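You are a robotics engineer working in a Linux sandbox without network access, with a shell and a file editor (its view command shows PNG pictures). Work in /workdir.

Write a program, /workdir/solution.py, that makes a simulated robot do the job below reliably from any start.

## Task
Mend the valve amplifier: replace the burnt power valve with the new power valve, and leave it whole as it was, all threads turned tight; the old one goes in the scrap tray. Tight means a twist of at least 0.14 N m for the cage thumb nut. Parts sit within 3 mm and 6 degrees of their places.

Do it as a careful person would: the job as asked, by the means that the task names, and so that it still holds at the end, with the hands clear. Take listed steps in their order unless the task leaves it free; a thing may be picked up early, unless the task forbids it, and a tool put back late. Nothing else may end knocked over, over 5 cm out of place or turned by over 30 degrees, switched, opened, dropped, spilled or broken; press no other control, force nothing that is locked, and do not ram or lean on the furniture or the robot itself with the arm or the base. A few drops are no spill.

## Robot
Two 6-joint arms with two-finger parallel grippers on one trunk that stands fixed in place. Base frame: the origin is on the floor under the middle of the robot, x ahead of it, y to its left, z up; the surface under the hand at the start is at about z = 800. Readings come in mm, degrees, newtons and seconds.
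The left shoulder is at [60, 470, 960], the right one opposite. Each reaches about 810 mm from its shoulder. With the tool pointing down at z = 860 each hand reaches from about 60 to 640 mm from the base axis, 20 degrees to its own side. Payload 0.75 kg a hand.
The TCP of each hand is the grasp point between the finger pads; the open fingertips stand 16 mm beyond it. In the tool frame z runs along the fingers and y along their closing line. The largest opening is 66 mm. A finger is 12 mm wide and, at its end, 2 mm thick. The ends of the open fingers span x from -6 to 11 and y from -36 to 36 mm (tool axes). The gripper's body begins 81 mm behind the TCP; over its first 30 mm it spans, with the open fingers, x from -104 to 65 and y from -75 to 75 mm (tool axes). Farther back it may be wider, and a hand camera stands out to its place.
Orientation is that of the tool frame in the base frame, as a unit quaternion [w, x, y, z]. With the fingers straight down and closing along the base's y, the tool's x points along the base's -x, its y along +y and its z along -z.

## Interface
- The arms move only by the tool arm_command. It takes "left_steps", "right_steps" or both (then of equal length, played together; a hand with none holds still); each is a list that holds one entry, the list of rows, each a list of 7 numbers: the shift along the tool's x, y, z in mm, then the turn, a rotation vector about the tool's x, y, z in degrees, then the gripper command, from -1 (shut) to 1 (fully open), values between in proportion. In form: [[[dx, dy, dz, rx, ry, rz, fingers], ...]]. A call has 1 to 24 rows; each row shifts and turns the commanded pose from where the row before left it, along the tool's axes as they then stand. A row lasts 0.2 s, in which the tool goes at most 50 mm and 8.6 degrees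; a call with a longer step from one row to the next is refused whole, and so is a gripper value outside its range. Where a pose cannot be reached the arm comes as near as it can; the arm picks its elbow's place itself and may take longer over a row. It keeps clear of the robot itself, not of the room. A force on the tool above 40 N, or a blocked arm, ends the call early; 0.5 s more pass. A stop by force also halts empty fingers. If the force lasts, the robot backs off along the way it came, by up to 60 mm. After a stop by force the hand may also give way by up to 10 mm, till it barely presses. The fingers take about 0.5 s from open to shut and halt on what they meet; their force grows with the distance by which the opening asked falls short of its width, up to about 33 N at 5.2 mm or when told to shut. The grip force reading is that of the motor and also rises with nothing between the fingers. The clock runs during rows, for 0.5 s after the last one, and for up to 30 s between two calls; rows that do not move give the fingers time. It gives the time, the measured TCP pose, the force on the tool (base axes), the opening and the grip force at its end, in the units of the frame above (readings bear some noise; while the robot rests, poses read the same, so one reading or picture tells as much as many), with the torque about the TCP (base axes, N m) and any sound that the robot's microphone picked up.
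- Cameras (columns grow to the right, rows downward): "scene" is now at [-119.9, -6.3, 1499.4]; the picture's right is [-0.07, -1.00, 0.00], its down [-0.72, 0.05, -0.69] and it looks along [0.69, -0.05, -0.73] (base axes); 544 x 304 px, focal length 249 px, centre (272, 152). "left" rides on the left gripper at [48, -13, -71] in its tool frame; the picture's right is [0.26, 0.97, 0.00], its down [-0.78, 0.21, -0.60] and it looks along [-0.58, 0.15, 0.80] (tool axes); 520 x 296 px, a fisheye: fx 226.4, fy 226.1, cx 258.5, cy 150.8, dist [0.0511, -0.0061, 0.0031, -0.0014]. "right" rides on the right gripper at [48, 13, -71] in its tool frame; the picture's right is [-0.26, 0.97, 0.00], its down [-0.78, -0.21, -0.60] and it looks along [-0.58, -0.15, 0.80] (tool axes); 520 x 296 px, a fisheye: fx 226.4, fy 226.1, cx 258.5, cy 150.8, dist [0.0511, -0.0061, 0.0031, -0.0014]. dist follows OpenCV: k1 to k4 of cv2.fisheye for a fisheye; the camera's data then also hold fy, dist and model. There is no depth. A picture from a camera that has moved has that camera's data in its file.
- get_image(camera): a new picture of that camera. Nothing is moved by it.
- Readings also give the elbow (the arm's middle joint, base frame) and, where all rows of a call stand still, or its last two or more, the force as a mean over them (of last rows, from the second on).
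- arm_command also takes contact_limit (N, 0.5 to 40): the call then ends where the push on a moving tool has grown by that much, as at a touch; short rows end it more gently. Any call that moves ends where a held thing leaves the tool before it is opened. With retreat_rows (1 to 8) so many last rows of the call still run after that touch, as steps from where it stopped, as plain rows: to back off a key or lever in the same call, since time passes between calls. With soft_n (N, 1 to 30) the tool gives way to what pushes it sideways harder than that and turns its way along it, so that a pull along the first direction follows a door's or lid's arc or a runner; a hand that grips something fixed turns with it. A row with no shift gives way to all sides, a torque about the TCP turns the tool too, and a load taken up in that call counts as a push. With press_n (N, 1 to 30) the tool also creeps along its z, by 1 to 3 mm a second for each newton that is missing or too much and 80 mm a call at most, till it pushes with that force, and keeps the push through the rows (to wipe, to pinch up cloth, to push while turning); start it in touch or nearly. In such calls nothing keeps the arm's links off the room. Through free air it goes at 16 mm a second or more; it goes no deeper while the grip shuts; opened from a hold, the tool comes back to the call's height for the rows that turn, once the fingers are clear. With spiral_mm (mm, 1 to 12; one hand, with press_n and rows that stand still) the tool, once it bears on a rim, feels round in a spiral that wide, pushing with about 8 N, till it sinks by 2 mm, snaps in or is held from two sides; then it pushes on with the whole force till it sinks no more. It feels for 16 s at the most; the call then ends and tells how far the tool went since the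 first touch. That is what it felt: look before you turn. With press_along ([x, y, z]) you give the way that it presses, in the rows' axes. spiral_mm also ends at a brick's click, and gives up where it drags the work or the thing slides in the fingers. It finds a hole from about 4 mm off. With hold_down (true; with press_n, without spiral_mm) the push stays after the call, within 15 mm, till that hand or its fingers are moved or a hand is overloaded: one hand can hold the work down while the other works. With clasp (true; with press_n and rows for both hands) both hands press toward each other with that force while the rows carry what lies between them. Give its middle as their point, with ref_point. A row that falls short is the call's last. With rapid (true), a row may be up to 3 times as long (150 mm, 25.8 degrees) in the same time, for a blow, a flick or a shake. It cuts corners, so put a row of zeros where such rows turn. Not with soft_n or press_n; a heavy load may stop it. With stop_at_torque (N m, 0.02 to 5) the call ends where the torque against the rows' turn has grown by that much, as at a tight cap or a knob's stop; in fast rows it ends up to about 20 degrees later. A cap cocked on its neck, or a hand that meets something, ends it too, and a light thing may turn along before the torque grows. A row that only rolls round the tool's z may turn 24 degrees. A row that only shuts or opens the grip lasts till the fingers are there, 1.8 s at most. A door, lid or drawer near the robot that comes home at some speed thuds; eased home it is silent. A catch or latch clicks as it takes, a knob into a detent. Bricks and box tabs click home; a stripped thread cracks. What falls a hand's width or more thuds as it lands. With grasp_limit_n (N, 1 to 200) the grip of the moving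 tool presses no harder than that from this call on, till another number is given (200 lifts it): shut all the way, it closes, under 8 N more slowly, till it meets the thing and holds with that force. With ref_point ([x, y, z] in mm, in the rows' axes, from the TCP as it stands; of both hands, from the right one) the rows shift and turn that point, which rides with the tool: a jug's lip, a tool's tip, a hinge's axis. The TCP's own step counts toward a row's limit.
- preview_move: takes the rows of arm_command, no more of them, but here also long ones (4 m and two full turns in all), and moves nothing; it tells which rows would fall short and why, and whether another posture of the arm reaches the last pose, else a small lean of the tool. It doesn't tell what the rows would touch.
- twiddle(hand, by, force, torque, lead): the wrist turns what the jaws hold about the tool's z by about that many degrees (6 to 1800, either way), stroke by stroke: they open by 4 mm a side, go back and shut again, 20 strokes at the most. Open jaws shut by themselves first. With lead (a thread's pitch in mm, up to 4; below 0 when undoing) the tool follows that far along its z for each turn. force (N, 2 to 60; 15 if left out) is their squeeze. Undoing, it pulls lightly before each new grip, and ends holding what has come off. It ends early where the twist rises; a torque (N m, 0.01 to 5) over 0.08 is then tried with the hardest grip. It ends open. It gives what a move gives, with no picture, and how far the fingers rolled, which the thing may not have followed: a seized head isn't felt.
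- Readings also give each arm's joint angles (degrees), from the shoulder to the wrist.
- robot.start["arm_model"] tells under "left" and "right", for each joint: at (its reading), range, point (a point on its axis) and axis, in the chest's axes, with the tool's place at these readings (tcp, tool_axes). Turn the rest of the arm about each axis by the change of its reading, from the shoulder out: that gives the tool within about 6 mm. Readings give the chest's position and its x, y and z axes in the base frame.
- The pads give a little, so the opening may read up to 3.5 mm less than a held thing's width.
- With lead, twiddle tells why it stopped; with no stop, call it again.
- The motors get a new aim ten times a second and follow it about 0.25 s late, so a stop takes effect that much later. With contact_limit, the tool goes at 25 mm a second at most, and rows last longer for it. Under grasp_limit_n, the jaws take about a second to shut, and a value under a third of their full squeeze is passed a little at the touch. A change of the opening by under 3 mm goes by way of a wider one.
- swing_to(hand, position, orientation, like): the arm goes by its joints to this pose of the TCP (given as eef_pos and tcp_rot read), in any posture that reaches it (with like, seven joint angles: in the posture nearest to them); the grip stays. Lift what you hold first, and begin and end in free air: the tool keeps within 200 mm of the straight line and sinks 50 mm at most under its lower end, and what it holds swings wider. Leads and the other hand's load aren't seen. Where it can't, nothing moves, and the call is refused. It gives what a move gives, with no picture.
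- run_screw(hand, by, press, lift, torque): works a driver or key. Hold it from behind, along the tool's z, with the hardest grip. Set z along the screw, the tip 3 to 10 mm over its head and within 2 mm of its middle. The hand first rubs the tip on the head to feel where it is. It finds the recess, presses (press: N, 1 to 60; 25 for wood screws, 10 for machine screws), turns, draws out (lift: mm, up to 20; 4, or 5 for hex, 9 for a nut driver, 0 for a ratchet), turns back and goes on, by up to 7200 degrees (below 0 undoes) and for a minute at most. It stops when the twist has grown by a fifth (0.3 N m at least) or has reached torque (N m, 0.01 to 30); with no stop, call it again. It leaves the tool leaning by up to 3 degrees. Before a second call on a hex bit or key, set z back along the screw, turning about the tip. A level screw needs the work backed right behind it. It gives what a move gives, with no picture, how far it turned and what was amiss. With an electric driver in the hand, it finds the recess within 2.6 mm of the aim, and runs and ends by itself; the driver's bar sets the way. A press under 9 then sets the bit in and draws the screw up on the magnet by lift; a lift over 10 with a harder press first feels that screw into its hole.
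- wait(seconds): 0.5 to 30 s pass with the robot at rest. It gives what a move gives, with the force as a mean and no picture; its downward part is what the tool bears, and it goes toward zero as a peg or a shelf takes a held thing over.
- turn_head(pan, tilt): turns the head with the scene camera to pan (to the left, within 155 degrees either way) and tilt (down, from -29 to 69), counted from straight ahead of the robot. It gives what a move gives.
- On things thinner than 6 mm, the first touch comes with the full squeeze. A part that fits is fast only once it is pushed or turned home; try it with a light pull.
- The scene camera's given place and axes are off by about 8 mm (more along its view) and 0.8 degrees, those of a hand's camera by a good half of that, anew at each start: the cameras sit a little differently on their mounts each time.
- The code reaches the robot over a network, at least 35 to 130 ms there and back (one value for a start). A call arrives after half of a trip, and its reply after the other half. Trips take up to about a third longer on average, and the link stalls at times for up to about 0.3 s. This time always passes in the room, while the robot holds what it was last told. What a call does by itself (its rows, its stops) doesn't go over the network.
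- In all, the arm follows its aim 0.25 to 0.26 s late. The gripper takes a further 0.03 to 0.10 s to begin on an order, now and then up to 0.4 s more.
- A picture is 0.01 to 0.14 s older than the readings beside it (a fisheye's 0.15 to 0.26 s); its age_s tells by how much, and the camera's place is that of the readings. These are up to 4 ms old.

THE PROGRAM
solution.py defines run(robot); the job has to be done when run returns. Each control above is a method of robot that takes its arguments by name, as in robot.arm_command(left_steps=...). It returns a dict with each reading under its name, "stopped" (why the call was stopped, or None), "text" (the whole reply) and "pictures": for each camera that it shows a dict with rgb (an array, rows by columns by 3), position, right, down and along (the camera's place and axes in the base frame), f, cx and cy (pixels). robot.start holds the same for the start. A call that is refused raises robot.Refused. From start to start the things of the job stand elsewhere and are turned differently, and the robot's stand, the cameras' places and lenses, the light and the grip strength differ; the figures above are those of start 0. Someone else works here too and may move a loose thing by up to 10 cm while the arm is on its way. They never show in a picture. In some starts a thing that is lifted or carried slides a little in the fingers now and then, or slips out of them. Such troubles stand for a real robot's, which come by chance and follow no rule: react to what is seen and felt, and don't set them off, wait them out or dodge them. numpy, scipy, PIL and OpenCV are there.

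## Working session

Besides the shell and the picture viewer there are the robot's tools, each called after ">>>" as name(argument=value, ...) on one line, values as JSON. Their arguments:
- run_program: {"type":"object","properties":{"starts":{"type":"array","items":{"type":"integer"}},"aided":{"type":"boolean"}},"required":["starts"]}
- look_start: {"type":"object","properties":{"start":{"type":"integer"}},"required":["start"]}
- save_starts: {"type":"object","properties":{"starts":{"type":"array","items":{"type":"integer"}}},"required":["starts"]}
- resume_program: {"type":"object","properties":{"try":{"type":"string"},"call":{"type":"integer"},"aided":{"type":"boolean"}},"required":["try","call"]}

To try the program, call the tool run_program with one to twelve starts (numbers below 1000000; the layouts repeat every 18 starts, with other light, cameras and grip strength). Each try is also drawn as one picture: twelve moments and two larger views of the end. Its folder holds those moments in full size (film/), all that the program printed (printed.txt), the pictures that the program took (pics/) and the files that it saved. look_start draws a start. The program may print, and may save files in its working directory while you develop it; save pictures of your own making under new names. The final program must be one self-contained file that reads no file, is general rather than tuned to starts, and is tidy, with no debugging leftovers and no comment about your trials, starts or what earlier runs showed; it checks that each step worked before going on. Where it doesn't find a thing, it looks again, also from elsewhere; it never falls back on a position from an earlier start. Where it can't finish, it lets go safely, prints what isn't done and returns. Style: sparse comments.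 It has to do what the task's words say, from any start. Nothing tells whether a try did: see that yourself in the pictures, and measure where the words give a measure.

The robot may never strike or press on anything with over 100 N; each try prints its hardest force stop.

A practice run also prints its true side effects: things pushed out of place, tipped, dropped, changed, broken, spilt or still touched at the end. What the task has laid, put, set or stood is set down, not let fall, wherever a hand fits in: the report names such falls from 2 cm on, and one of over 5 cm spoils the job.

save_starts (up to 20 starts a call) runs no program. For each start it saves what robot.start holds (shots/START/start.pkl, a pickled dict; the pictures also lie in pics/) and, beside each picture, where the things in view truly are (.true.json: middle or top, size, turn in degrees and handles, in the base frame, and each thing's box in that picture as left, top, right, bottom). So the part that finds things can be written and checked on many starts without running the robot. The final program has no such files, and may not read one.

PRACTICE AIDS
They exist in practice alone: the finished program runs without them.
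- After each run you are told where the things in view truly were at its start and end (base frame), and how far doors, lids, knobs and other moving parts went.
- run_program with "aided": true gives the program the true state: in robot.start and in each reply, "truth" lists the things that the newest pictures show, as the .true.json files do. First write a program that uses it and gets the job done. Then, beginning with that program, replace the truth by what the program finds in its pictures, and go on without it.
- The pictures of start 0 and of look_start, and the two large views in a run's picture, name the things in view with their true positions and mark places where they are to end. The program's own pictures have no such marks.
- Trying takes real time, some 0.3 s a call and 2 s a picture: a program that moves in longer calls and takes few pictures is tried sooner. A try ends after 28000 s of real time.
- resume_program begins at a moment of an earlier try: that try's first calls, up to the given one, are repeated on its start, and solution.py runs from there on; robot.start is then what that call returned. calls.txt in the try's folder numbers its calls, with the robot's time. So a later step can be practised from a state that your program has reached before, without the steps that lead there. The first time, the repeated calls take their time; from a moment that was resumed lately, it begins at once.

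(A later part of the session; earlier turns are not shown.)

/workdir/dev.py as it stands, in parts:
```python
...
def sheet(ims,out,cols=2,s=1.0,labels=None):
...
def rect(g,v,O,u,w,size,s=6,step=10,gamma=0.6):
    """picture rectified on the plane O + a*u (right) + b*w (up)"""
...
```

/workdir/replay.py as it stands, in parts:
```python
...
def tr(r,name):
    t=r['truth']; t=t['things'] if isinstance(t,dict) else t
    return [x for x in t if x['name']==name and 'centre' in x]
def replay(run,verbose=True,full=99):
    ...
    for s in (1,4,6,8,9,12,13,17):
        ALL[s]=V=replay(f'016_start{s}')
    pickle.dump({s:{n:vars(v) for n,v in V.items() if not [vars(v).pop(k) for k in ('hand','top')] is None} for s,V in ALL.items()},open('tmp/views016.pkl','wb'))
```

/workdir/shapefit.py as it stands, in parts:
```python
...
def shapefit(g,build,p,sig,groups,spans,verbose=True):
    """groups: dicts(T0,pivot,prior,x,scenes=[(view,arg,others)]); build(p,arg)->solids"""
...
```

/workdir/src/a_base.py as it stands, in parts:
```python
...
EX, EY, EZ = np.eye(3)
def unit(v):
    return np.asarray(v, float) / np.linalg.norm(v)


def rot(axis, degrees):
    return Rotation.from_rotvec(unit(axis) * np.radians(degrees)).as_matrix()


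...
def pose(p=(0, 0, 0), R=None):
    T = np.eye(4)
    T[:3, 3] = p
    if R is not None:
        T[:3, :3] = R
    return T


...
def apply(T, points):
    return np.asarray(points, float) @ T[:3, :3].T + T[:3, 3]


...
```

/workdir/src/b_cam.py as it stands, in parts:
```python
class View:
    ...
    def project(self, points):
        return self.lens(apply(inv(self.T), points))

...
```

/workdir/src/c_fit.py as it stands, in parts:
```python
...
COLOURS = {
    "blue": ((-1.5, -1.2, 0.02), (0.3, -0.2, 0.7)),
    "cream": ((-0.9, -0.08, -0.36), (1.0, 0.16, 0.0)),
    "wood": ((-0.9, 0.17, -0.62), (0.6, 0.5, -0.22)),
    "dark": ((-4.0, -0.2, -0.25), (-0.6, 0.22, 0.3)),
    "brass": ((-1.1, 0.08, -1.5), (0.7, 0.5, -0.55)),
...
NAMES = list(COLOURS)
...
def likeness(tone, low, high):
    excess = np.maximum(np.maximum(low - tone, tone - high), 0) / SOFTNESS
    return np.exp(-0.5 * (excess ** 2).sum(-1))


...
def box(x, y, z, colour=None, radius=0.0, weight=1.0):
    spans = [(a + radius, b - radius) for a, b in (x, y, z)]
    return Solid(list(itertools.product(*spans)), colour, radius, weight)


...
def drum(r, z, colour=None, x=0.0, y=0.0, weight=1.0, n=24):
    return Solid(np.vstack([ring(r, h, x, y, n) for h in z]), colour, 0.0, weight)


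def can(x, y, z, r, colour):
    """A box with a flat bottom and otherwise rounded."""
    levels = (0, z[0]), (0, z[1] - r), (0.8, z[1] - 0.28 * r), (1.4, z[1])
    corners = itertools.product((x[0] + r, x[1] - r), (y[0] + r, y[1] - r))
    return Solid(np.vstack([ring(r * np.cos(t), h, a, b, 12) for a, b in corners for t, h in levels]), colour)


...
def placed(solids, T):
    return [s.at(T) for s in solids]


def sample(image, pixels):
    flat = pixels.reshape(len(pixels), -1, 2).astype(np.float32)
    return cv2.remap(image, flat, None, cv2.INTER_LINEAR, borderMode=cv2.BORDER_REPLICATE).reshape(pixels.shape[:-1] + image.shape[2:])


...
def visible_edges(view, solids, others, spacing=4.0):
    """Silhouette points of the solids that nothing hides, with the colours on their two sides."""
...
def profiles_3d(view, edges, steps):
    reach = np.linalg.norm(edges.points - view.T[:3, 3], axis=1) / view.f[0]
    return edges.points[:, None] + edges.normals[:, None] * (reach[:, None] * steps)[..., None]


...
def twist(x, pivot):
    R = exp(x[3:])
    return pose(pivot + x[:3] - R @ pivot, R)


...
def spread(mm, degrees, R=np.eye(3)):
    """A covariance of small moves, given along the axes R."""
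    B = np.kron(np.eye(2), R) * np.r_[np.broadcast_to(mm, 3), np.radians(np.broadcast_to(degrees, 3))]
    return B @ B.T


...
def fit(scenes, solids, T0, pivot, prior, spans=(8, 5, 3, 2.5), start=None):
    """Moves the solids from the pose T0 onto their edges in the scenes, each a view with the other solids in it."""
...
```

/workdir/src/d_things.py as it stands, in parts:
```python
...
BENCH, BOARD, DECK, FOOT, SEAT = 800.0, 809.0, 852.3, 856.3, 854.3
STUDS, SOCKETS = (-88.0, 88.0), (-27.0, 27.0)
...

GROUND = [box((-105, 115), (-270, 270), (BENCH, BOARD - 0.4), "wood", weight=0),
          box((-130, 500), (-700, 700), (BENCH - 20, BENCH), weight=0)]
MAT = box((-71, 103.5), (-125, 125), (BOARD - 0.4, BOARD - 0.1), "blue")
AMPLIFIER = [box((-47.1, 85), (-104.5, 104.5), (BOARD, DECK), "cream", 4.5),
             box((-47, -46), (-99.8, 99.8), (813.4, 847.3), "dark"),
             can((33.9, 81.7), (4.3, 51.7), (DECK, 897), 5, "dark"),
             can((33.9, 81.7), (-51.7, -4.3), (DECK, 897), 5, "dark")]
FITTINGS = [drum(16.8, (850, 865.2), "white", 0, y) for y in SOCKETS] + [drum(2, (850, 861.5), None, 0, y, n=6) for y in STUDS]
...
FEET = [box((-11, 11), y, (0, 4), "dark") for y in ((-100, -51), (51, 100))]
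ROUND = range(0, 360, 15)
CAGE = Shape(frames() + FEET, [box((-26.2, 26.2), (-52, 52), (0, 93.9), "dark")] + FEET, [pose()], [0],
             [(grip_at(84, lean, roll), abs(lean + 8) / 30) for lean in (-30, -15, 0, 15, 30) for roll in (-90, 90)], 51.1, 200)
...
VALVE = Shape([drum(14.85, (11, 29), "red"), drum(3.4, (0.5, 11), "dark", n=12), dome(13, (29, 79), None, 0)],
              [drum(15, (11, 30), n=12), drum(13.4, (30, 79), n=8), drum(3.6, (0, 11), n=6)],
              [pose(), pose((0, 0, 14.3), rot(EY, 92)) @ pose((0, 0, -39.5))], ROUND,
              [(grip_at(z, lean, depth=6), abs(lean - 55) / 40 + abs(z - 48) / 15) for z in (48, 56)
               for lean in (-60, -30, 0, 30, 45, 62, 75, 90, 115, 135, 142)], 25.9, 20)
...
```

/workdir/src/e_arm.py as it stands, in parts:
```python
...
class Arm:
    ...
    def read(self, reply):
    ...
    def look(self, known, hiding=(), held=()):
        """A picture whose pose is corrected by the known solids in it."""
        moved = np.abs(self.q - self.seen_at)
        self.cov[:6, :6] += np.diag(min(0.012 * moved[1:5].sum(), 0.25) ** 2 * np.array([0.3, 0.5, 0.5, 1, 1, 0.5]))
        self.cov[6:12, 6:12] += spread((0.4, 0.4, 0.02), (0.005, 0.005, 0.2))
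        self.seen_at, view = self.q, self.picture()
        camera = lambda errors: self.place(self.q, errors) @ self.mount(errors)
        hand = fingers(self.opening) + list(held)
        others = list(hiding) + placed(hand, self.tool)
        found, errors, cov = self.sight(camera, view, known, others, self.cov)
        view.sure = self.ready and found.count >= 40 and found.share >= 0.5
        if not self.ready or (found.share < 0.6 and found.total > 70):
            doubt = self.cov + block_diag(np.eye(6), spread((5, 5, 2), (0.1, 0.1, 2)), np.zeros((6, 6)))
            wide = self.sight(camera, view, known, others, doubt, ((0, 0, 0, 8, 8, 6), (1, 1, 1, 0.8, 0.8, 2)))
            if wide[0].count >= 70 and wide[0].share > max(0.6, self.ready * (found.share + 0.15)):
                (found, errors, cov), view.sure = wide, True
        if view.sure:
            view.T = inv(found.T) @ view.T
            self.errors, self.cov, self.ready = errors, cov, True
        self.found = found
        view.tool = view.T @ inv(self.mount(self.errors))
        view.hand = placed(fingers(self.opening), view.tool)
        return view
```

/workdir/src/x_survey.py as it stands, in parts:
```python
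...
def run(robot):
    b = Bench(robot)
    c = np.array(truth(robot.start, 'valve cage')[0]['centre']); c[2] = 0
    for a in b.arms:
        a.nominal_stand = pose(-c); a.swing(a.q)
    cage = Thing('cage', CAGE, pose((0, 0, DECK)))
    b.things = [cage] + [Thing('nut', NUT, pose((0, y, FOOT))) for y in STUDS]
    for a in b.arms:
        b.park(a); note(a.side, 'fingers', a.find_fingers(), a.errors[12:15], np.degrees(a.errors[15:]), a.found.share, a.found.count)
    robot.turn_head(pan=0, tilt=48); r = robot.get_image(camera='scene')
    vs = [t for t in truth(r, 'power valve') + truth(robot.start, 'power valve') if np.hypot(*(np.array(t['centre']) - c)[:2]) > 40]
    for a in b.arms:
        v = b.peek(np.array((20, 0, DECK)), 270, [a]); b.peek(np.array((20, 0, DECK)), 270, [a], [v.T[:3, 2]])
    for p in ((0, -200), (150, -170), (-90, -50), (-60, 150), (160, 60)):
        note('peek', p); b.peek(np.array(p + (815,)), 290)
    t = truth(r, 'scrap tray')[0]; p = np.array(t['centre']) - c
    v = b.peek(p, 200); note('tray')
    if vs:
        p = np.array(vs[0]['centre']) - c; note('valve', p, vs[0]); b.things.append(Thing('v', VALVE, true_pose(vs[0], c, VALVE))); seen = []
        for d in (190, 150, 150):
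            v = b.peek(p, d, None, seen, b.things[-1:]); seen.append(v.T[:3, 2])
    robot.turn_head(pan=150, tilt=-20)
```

View /workdir/tmp/a.png

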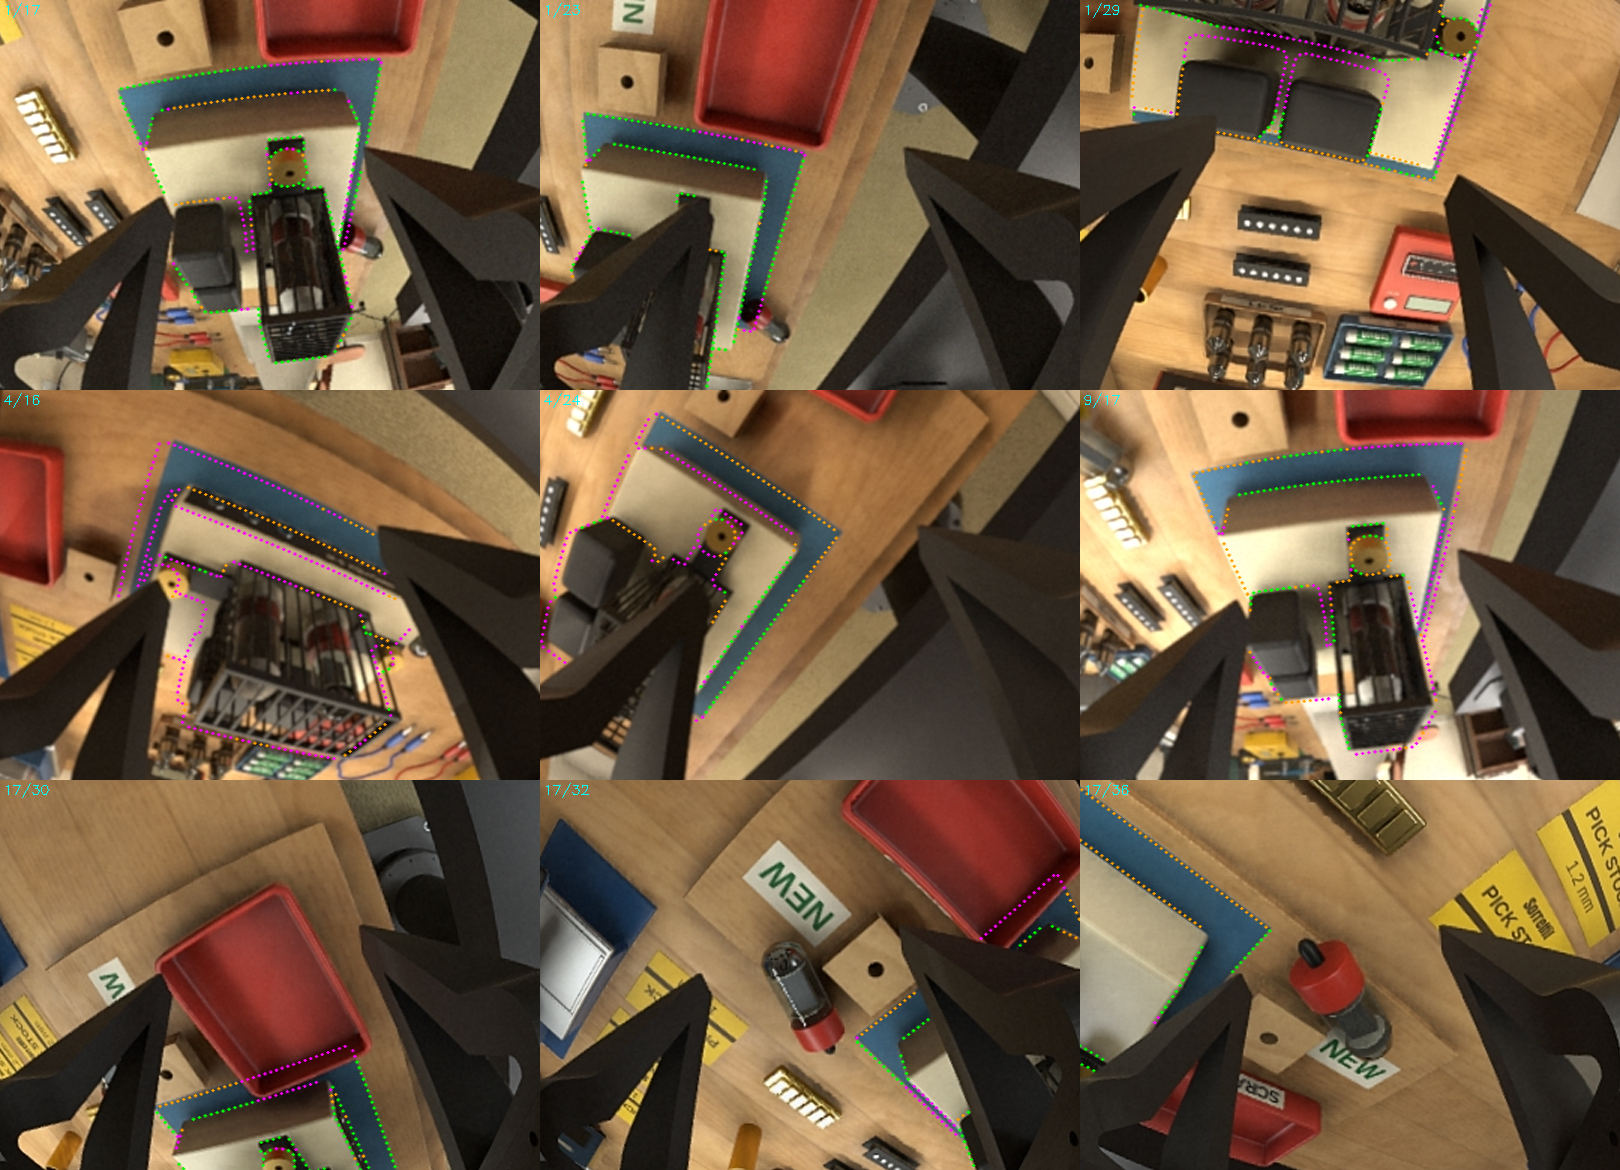

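```bash
cd /workdir; cat shapefit.py | head -40; cat > t.py <<'E'
from replay import *
from shapefit import shapefit
groups=[]
def amp(p,arg):
    x0,x1,y0,y1,mz,cx0,cx1,cy,nr,n0,n1,hx,hy,top,tx0,tx1,ty,tt=p
    return [box((x0,x1),(y0,y1),(mz-0.3,mz),'blue'),box((cx0,cx1),(-cy,cy),(BOARD,DECK),'cream',4.5),box((cx0+.1,cx0+1.1),(-99.8,99.8),(813.4,847.3),'dark'),
      can((tx0,tx1),(4.3,ty),(DECK,tt),5,'dark'),can((tx0,tx1),(-ty,-4.3),(DECK,tt),5,'dark'),box((-hx,hx),(-hy,hy),(DECK,top),'dark')]+placed(FEET,pose((0,0,DECK)))+[drum(nr,(FOOT+n0,FOOT+n1),'brass',0,y) for y in STUDS]
p0=[-71,103.5,-125,125,808.9,-47.1,85,104.5,10.8,4,14.2,26.2,52,946.2,33.9,81.7,51.7,897]
for s in (1,4,6,8,9,12,13,17):
    V=replay(f'016_start{s}',False)
    for n,v in V.items():
        oth=GROUND+FITTINGS+v.hand; piv=np.array([0,0,860.])
        f=fit([(v,oth)],amp(p0,0),np.eye(4),piv,spread(3,1.5),(6,4,3))
        if f.count>130 and f.share>0.65: groups.append(dict(T0=f.T,pivot=piv,prior=spread(2,1),scenes=[(v,0,oth)]))
print(len(groups))
p,sd=shapefit(G,amp,p0,[2,2,2,2,.5,.3,.3,.3,.5,1,.5,.5,.5,.5,.5,.5,.5,.5],groups,(3,3,2.5,2.5))
print(p,sd,sep='\n'); print(np.median([g['rms'] for g in groups]))
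S={}
for g in groups:
    v,_,oth=g['scenes'][0]; T=twist(g['x'],g['pivot'])@g['T0']; e=visible_edges(v,placed(amp(p,0),T),oth)
    px=v.project(profiles_3d(v,e,np.array([-2.5,2.5]))); t=sample(v.tone,px)-v.cast
    for k in range(len(t)):
        S.setdefault(('in',NAMES[e.inner[k]]),[]).append(t[k,0])
        if e.outer[k]>=0: S.setdefault(('out',NAMES[e.outer[k]]),[]).append(t[k,1])
for k,t in sorted(S.items()):
    t=np.array(t); print(k,len(t),np.percentile(t,[5,50,95],axis=0).T.round(2).tolist(), likeness(t,*np.array(COLOURS[k[1]])).mean().round(2))
E
python3 t.py
```

```text
# joint fit of shape parameters and group poses
import numpy as np
from scipy.spatial import cKDTree
def shapefit(g,build,p,sig,groups,spans,verbose=True):
    """groups: dicts(T0,pivot,prior,x,scenes=[(view,arg,others)]); build(p,arg)->solids"""
    p=np.array(p,float); p00=p.copy(); n=len(p); free=[i for i in range(n) if sig[i]>0]
    for span in spans:
        Hs=np.diag(1/np.array(sig)[free]**2); bs=Hs@(p00-p)[free]; keep=[]; res=[]
        cache={}
        for G in groups:
            x=G.setdefault('x',np.zeros(6)); T=g['twist'](x,G['pivot'])@G['T0']; A=[];B=[];O=[];W=[]
            for view,arg,others in G['scenes']:
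                if arg not in cache:
                    cache[arg]=[build(p,arg)]+[build(p+0.3*np.eye(n)[i],arg) for i in free]
                base=cache[arg][0]; body=g['placed'](base,T)
                e=g['visible_edges'](view,body,others(T) if callable(others) else others)
                if len(e.points)==0: continue
                off,q=g['find_edges'](view,e,span); eye=view.T[:3,3]
                ray=(e.points-eye)/np.linalg.norm(e.points-eye,axis=1)[:,None]
                Jp=np.zeros((len(off),len(free)))
                for c in range(len(free)):
                    for k,s in enumerate(cache[arg][c+1]):
                        m=e.owner==k
                        if not m.any() or (s.radius==base[k].radius and np.array_equal(s.points,base[k].points)): continue
                        P,N=s.at(T).outline(eye,1.5/view.f[0])
                        if len(P)==0: continue
                        r=(P-eye)/np.linalg.norm(P-eye,axis=1)[:,None]; j=cKDTree(r).query(ray[m])[1]
                        Jp[m,c]=((r[j]-ray[m])*N[j]).sum(1)*view.f[0]/0.3*((N[j]*e.normals[m]).sum(1)>0.95)
                A.append(g['edge_rows'](view,e,G['pivot']+x[:3]));B.append(Jp);O.append(off);W.append(q*e.weight)
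            if not A: continue
            A,B,O,W=np.vstack(A),np.vstack(B),np.concatenate(O),np.concatenate(W)
            w=W/(1+(O/max(0.6,span/2))**2)**2/max(1,span/3)**2
            S=np.linalg.inv(G['prior']); Hxx=A.T@(A*w[:,None])+S; Hxp=A.T@(B*w[:,None]); bx=A.T@(w*O)-S@x
            K=np.linalg.inv(Hxx); Hs+=B.T@(B*w[:,None])-Hxp.T@K@Hxp; bs+=B.T@(w*O)-Hxp.T@K@bx
            keep.append((G,K,bx,Hxp)); res.append(O[W>0.3]); G['rms']=np.median(np.abs(O[W>0.3])) if (W>0.3).any() else 9; G['n']=(W>0.3).sum()
        d=np.linalg.solve(Hs,bs); p[free]+=d
        for G,K,bx,Hxp in keep:
            s=K@(bx-Hxp@d); G['x']=np.r_[G['x'][:3]+s[:3],g['log'](g['exp'](s[3:])@g['exp'](G['x'][3:]))]
        r=np.concatenate(res)
        if verbose: print(span,len(r),'med %.2f'%np.median(np.abs(r)),p.round(1))
51
3 10494 med 0.18 [ -70.5  104.5 -125.2  125.1  808.2  -46.7   85.6  104.5   10.7    3.9   14.    25.9   51.8  945.8   34.    81.8   51.3  897.4]
3 7939 med 0.16 [ -70.4  104.5 -125.3  124.9  808.3  -46.6   85.7  104.5   10.7    3.9   13.9   25.8   51.8  945.7   34.    81.8   51.1  897.5]
2.5 8300 med 0.16 [ -70.4  104.4 -125.3  124.9  808.3  -46.6   85.7  104.5   10.7    3.9   13.9   25.8   51.8  945.6   33.9   81.7   51.1  897.5]
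2.5 8278 med 0.16 [ -70.4  104.4 -125.3  125.   808.3  -46.6   85.7  104.5   10.7    3.9   13.9   25.8   51.8  945.6   33.9   81.7   51.1  897.5]
[ -70.39  104.39 -125.29  124.96  808.3   -46.58   85.69  104.53   10.69    3.87   13.93   25.83   51.76  945.65   33.93   81.74   51.1   897.53]
[0.1  0.19 0.15 0.13 0.16 0.06 0.11 0.09 0.06 0.15 0.16 0.05 0.07 0.14 0.33 0.1  0.09 0.2 ]
0.15494777999484008
('in', 'blue') 2026 [[-0.77, -0.38, -0.06], [-0.28, -0.21, -0.03], [0.01, 0.1, 0.14]] 0.85
('in', 'brass') 914 [[-0.79, -0.34, 0.6], [0.08, 0.3, 0.44], [-0.85, -0.64, -0.28]] 0.9
('in', 'cream') 2143 [[-0.81, 0.26, 0.53], [0.1, 0.13, 0.28], [-0.29, -0.21, -0.17]] 0.88
('in', 'dark') 6996 [[-1.42, -0.89, -0.16], [0.07, 0.14, 0.25], [-0.34, -0.17, -0.07]] 0.82
('out', 'blue') 1160 [[-1.06, -0.57, -0.03], [-0.32, -0.25, 0.03], [-0.08, 0.11, 0.16]] 0.86
('out', 'brass') 50 [[-0.82, -0.4, 0.33], [0.22, 0.31, 0.35], [-0.74, -0.66, -0.51]] 0.97
('out', 'cream') 4114 [[-0.93, 0.09, 0.44], [0.11, 0.14, 0.18], [-0.29, -0.23, -0.18]] 0.97
('out', 'dark') 475 [[-1.65, -1.02, -0.27], [0.08, 0.15, 0.26], [-0.33, -0.2, -0.08]] 0.85
('out', 'wood') 4752 [[-1.02, -0.2, 0.23], [-0.27, 0.29, 0.42], [-0.45, -0.35, 0.13]] 0.64
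```

```bash
cd /workdir; python3 - <<'E'
s=open('src/d_things.py').read()
s=s.replace('box((-71, 103.5), (-125, 125), (BOARD - 0.4, BOARD - 0.1), "blue")','box((-70.4, 104.4), (-125, 125), (BOARD - 0.8, BOARD - 0.5), "blue")').replace('(BENCH, BOARD - 0.4), "wood"','(BENCH, BOARD - 0.8), "wood"')
s=s.replace('(-47.1, 85), (-104.5','(-46.7, 85.5), (-104.5').replace('box((-47, -46), (-99.8','box((-46.6, -45.6), (-99.8').replace('51.7), (DECK, 897), 5','51.3), (DECK, 897.3), 5').replace('(-51.7, -4.3), (DECK, 897), 5','(-51.3, -4.3), (DECK, 897.3), 5')
s=s.replace('[box((-26.2, 26.2), (-52, 52), (0, 93.9), "dark")]','[box((-26, 26), (-51.8, 51.8), (0, 93.6), "dark")]')
open('src/d_things.py','w').write(s)
s=open('src/c_fit.py').read()
s=s.replace('"blue": ((-1.5, -1.2, 0.02), (0.3, -0.2, 0.7))','"blue": ((-1.5, -1.2, 0.02), (0.3, -0.14, 0.7))').replace('"dark": ((-4.0, -0.2, -0.25), (-0.6, 0.22, 0.3))','"dark": ((-4.0, -0.1, -0.28), (-0.55, 0.22, 0.3))')
open('src/c_fit.py','w').write(s)
s=open('src/e_arm.py').read()
s=s.replace("found.count >= 40 and found.share >= 0.5","found.count >= 40 and found.share >= 0.4").replace("wide[0].count >= 70 and wide[0].share > max(0.6, self.ready * (found.share + 0.15))","wide[0].count >= (70 if self.ready else 130) and wide[0].share > max(0.55, self.ready * (found.share + 0.15))")
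open('src/e_arm.py','w').write(s)
E
cat > t.py <<'E'
from replay import *
ims=[];lab=[]; ALL={}
for s in (1,4,6,8,9,12,13,17):
    V=ALL[s]=replay(f'016_start{s}')
    if s not in (4,6,8,13,17): continue
    for n in sorted(V)[-2:]:
        v=V[n]; t=[t for t in tr({'truth':v.truth},'power valve') if np.hypot(*(t['centre']-v.c0)[:2])>40][0]
        T=pose(t['centre']-v.c0,rot(EZ,t['yaw'])@rot(EY,t['tilt']))@pose((0,0,-39.5))
        f=fit([(v,GROUND+v.hand)],VALVE.solids[:2],T,apply(T,(0,0,20)),spread(1.5,1),(4,3,3)); T=f.T
        c=apply(T,(0,0,40)); u=unit(np.cross(c-v.T[:3,3],T[:3,2]))
        ims.append(rect(G,v,c,u,T[:3,2],(44,100),7,10,1)); lab.append(f'{s}/{n}')
sheet(ims,'a.png',5,1,lab)
E
python3 t.py
```

```text
016_start1 10l 218/0.77 d6.6 | 12l 208/0.71 d1.2 | 15r 224/0.77 d6.2 | 17r 104/0.52 d1.7 | 19r 108/0.69 d1.8 | 21r 60/0.86 d0.6 | 23r 111/0.60 d0.8 | 27l 95/0.74 d1.7 | 29l 140/0.51 d3.3
016_start4 10l 258/0.88 d8.1 | 12l 214/0.79 d1.0 | 16r 166/0.68 d6.7 | 18r 216/0.75 d3.9 | 20r 97/0.65 d1.1 | 22r 82/0.61 d1.5 | 24r 71/0.44 d1.3 | 26r 171/0.81 d2.5 | 28r 139/0.68 d2.8 | 30r 101/0.68 d0.5 | 33l 143/0.82 d1.0 | 35l 131/0.74 d0.6 | 37l 165/0.70 d0.9
016_start6 10l 257/0.87 d5.4 | 12l 212/0.80 d1.7 | 16r 227/0.76 d5.3 | 18r 207/0.73 d2.0 | 20r 98/0.60 d1.0 | 22r 99/0.73 d1.0 | 24r 144/0.64 d1.0 | 26r 219/0.88 d0.6 | 28r 149/0.74 d1.0 | 30r 92/0.59 d0.3 | 32r 167/0.83 d0.7 | 34r 97/0.64 d1.1 | 36r 66/0.48 d2.0
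016_start8 10l 225/0.87 d11.4 | 12l 199/0.79 d4.6 | 16r 238/0.79 d2.7 | 18r 228/0.75 d6.3 | 20r 110/0.61 d0.4 | 22r 92/0.79 d0.6 | 24r 97/0.53 d1.1 | 26r 232/0.89 d1.2 | 28r 139/0.67 d0.6 | 30r 97/0.61 d0.6 | 32r 89/0.79 d0.8 | 34r 55/0.80 d1.1 | 37r! 18/0.35 d0.0
016_start9 10l 225/0.81 d7.0 | 12l 245/0.75 d2.7 | 15r 218/0.71 d6.9 | 17r 100/0.48 d3.2 | 19r 118/0.74 d1.2 | 21r 62/0.82 d0.8 | 23r 165/0.77 d0.4 | 27l 101/0.77 d2.4 | 29l 166/0.72 d1.7
016_start12 10l 208/0.80 d3.1 | 12l 277/0.82 d1.0 | 16r 152/0.62 d5.5 | 18r 249/0.79 d3.0 | 20r 131/0.72 d1.5 | 22r 60/0.68 d0.8 | 24r 71/0.57 d1.3 | 28l 99/0.73 d1.5 | 30l 160/0.69 d1.3
016_start13 10l 273/0.87 d3.2 | 12l 261/0.86 d1.7 | 16r 196/0.79 d5.5 | 18r 237/0.82 d4.0 | 20r 130/0.79 d1.2 | 22r 78/0.88 d0.7 | 24r 171/0.82 d0.9 | 26r 242/0.90 d1.2 | 28r 167/0.81 d1.9 | 30r 88/0.57 d0.3 | 32r 210/0.92 d0.6 | 34r 132/0.61 d1.9 | 36r 113/0.63 d2.1
016_start17 10l 243/0.82 d5.8 | 12l 209/0.76 d3.7 | 16r 224/0.83 d5.9 | 18r 192/0.80 d4.2 | 20r 50/0.47 d1.5 | 22r 115/0.77 d1.5 | 24r 138/0.72 d1.6 | 26r 195/0.75 d0.7 | 28r 160/0.82 d1.3 | 30r 143/0.69 d0.9 | 32r 65/0.58 d0.8 | 34r! 31/0.84 d0.0 | 36r 100/0.63 d5.5
```

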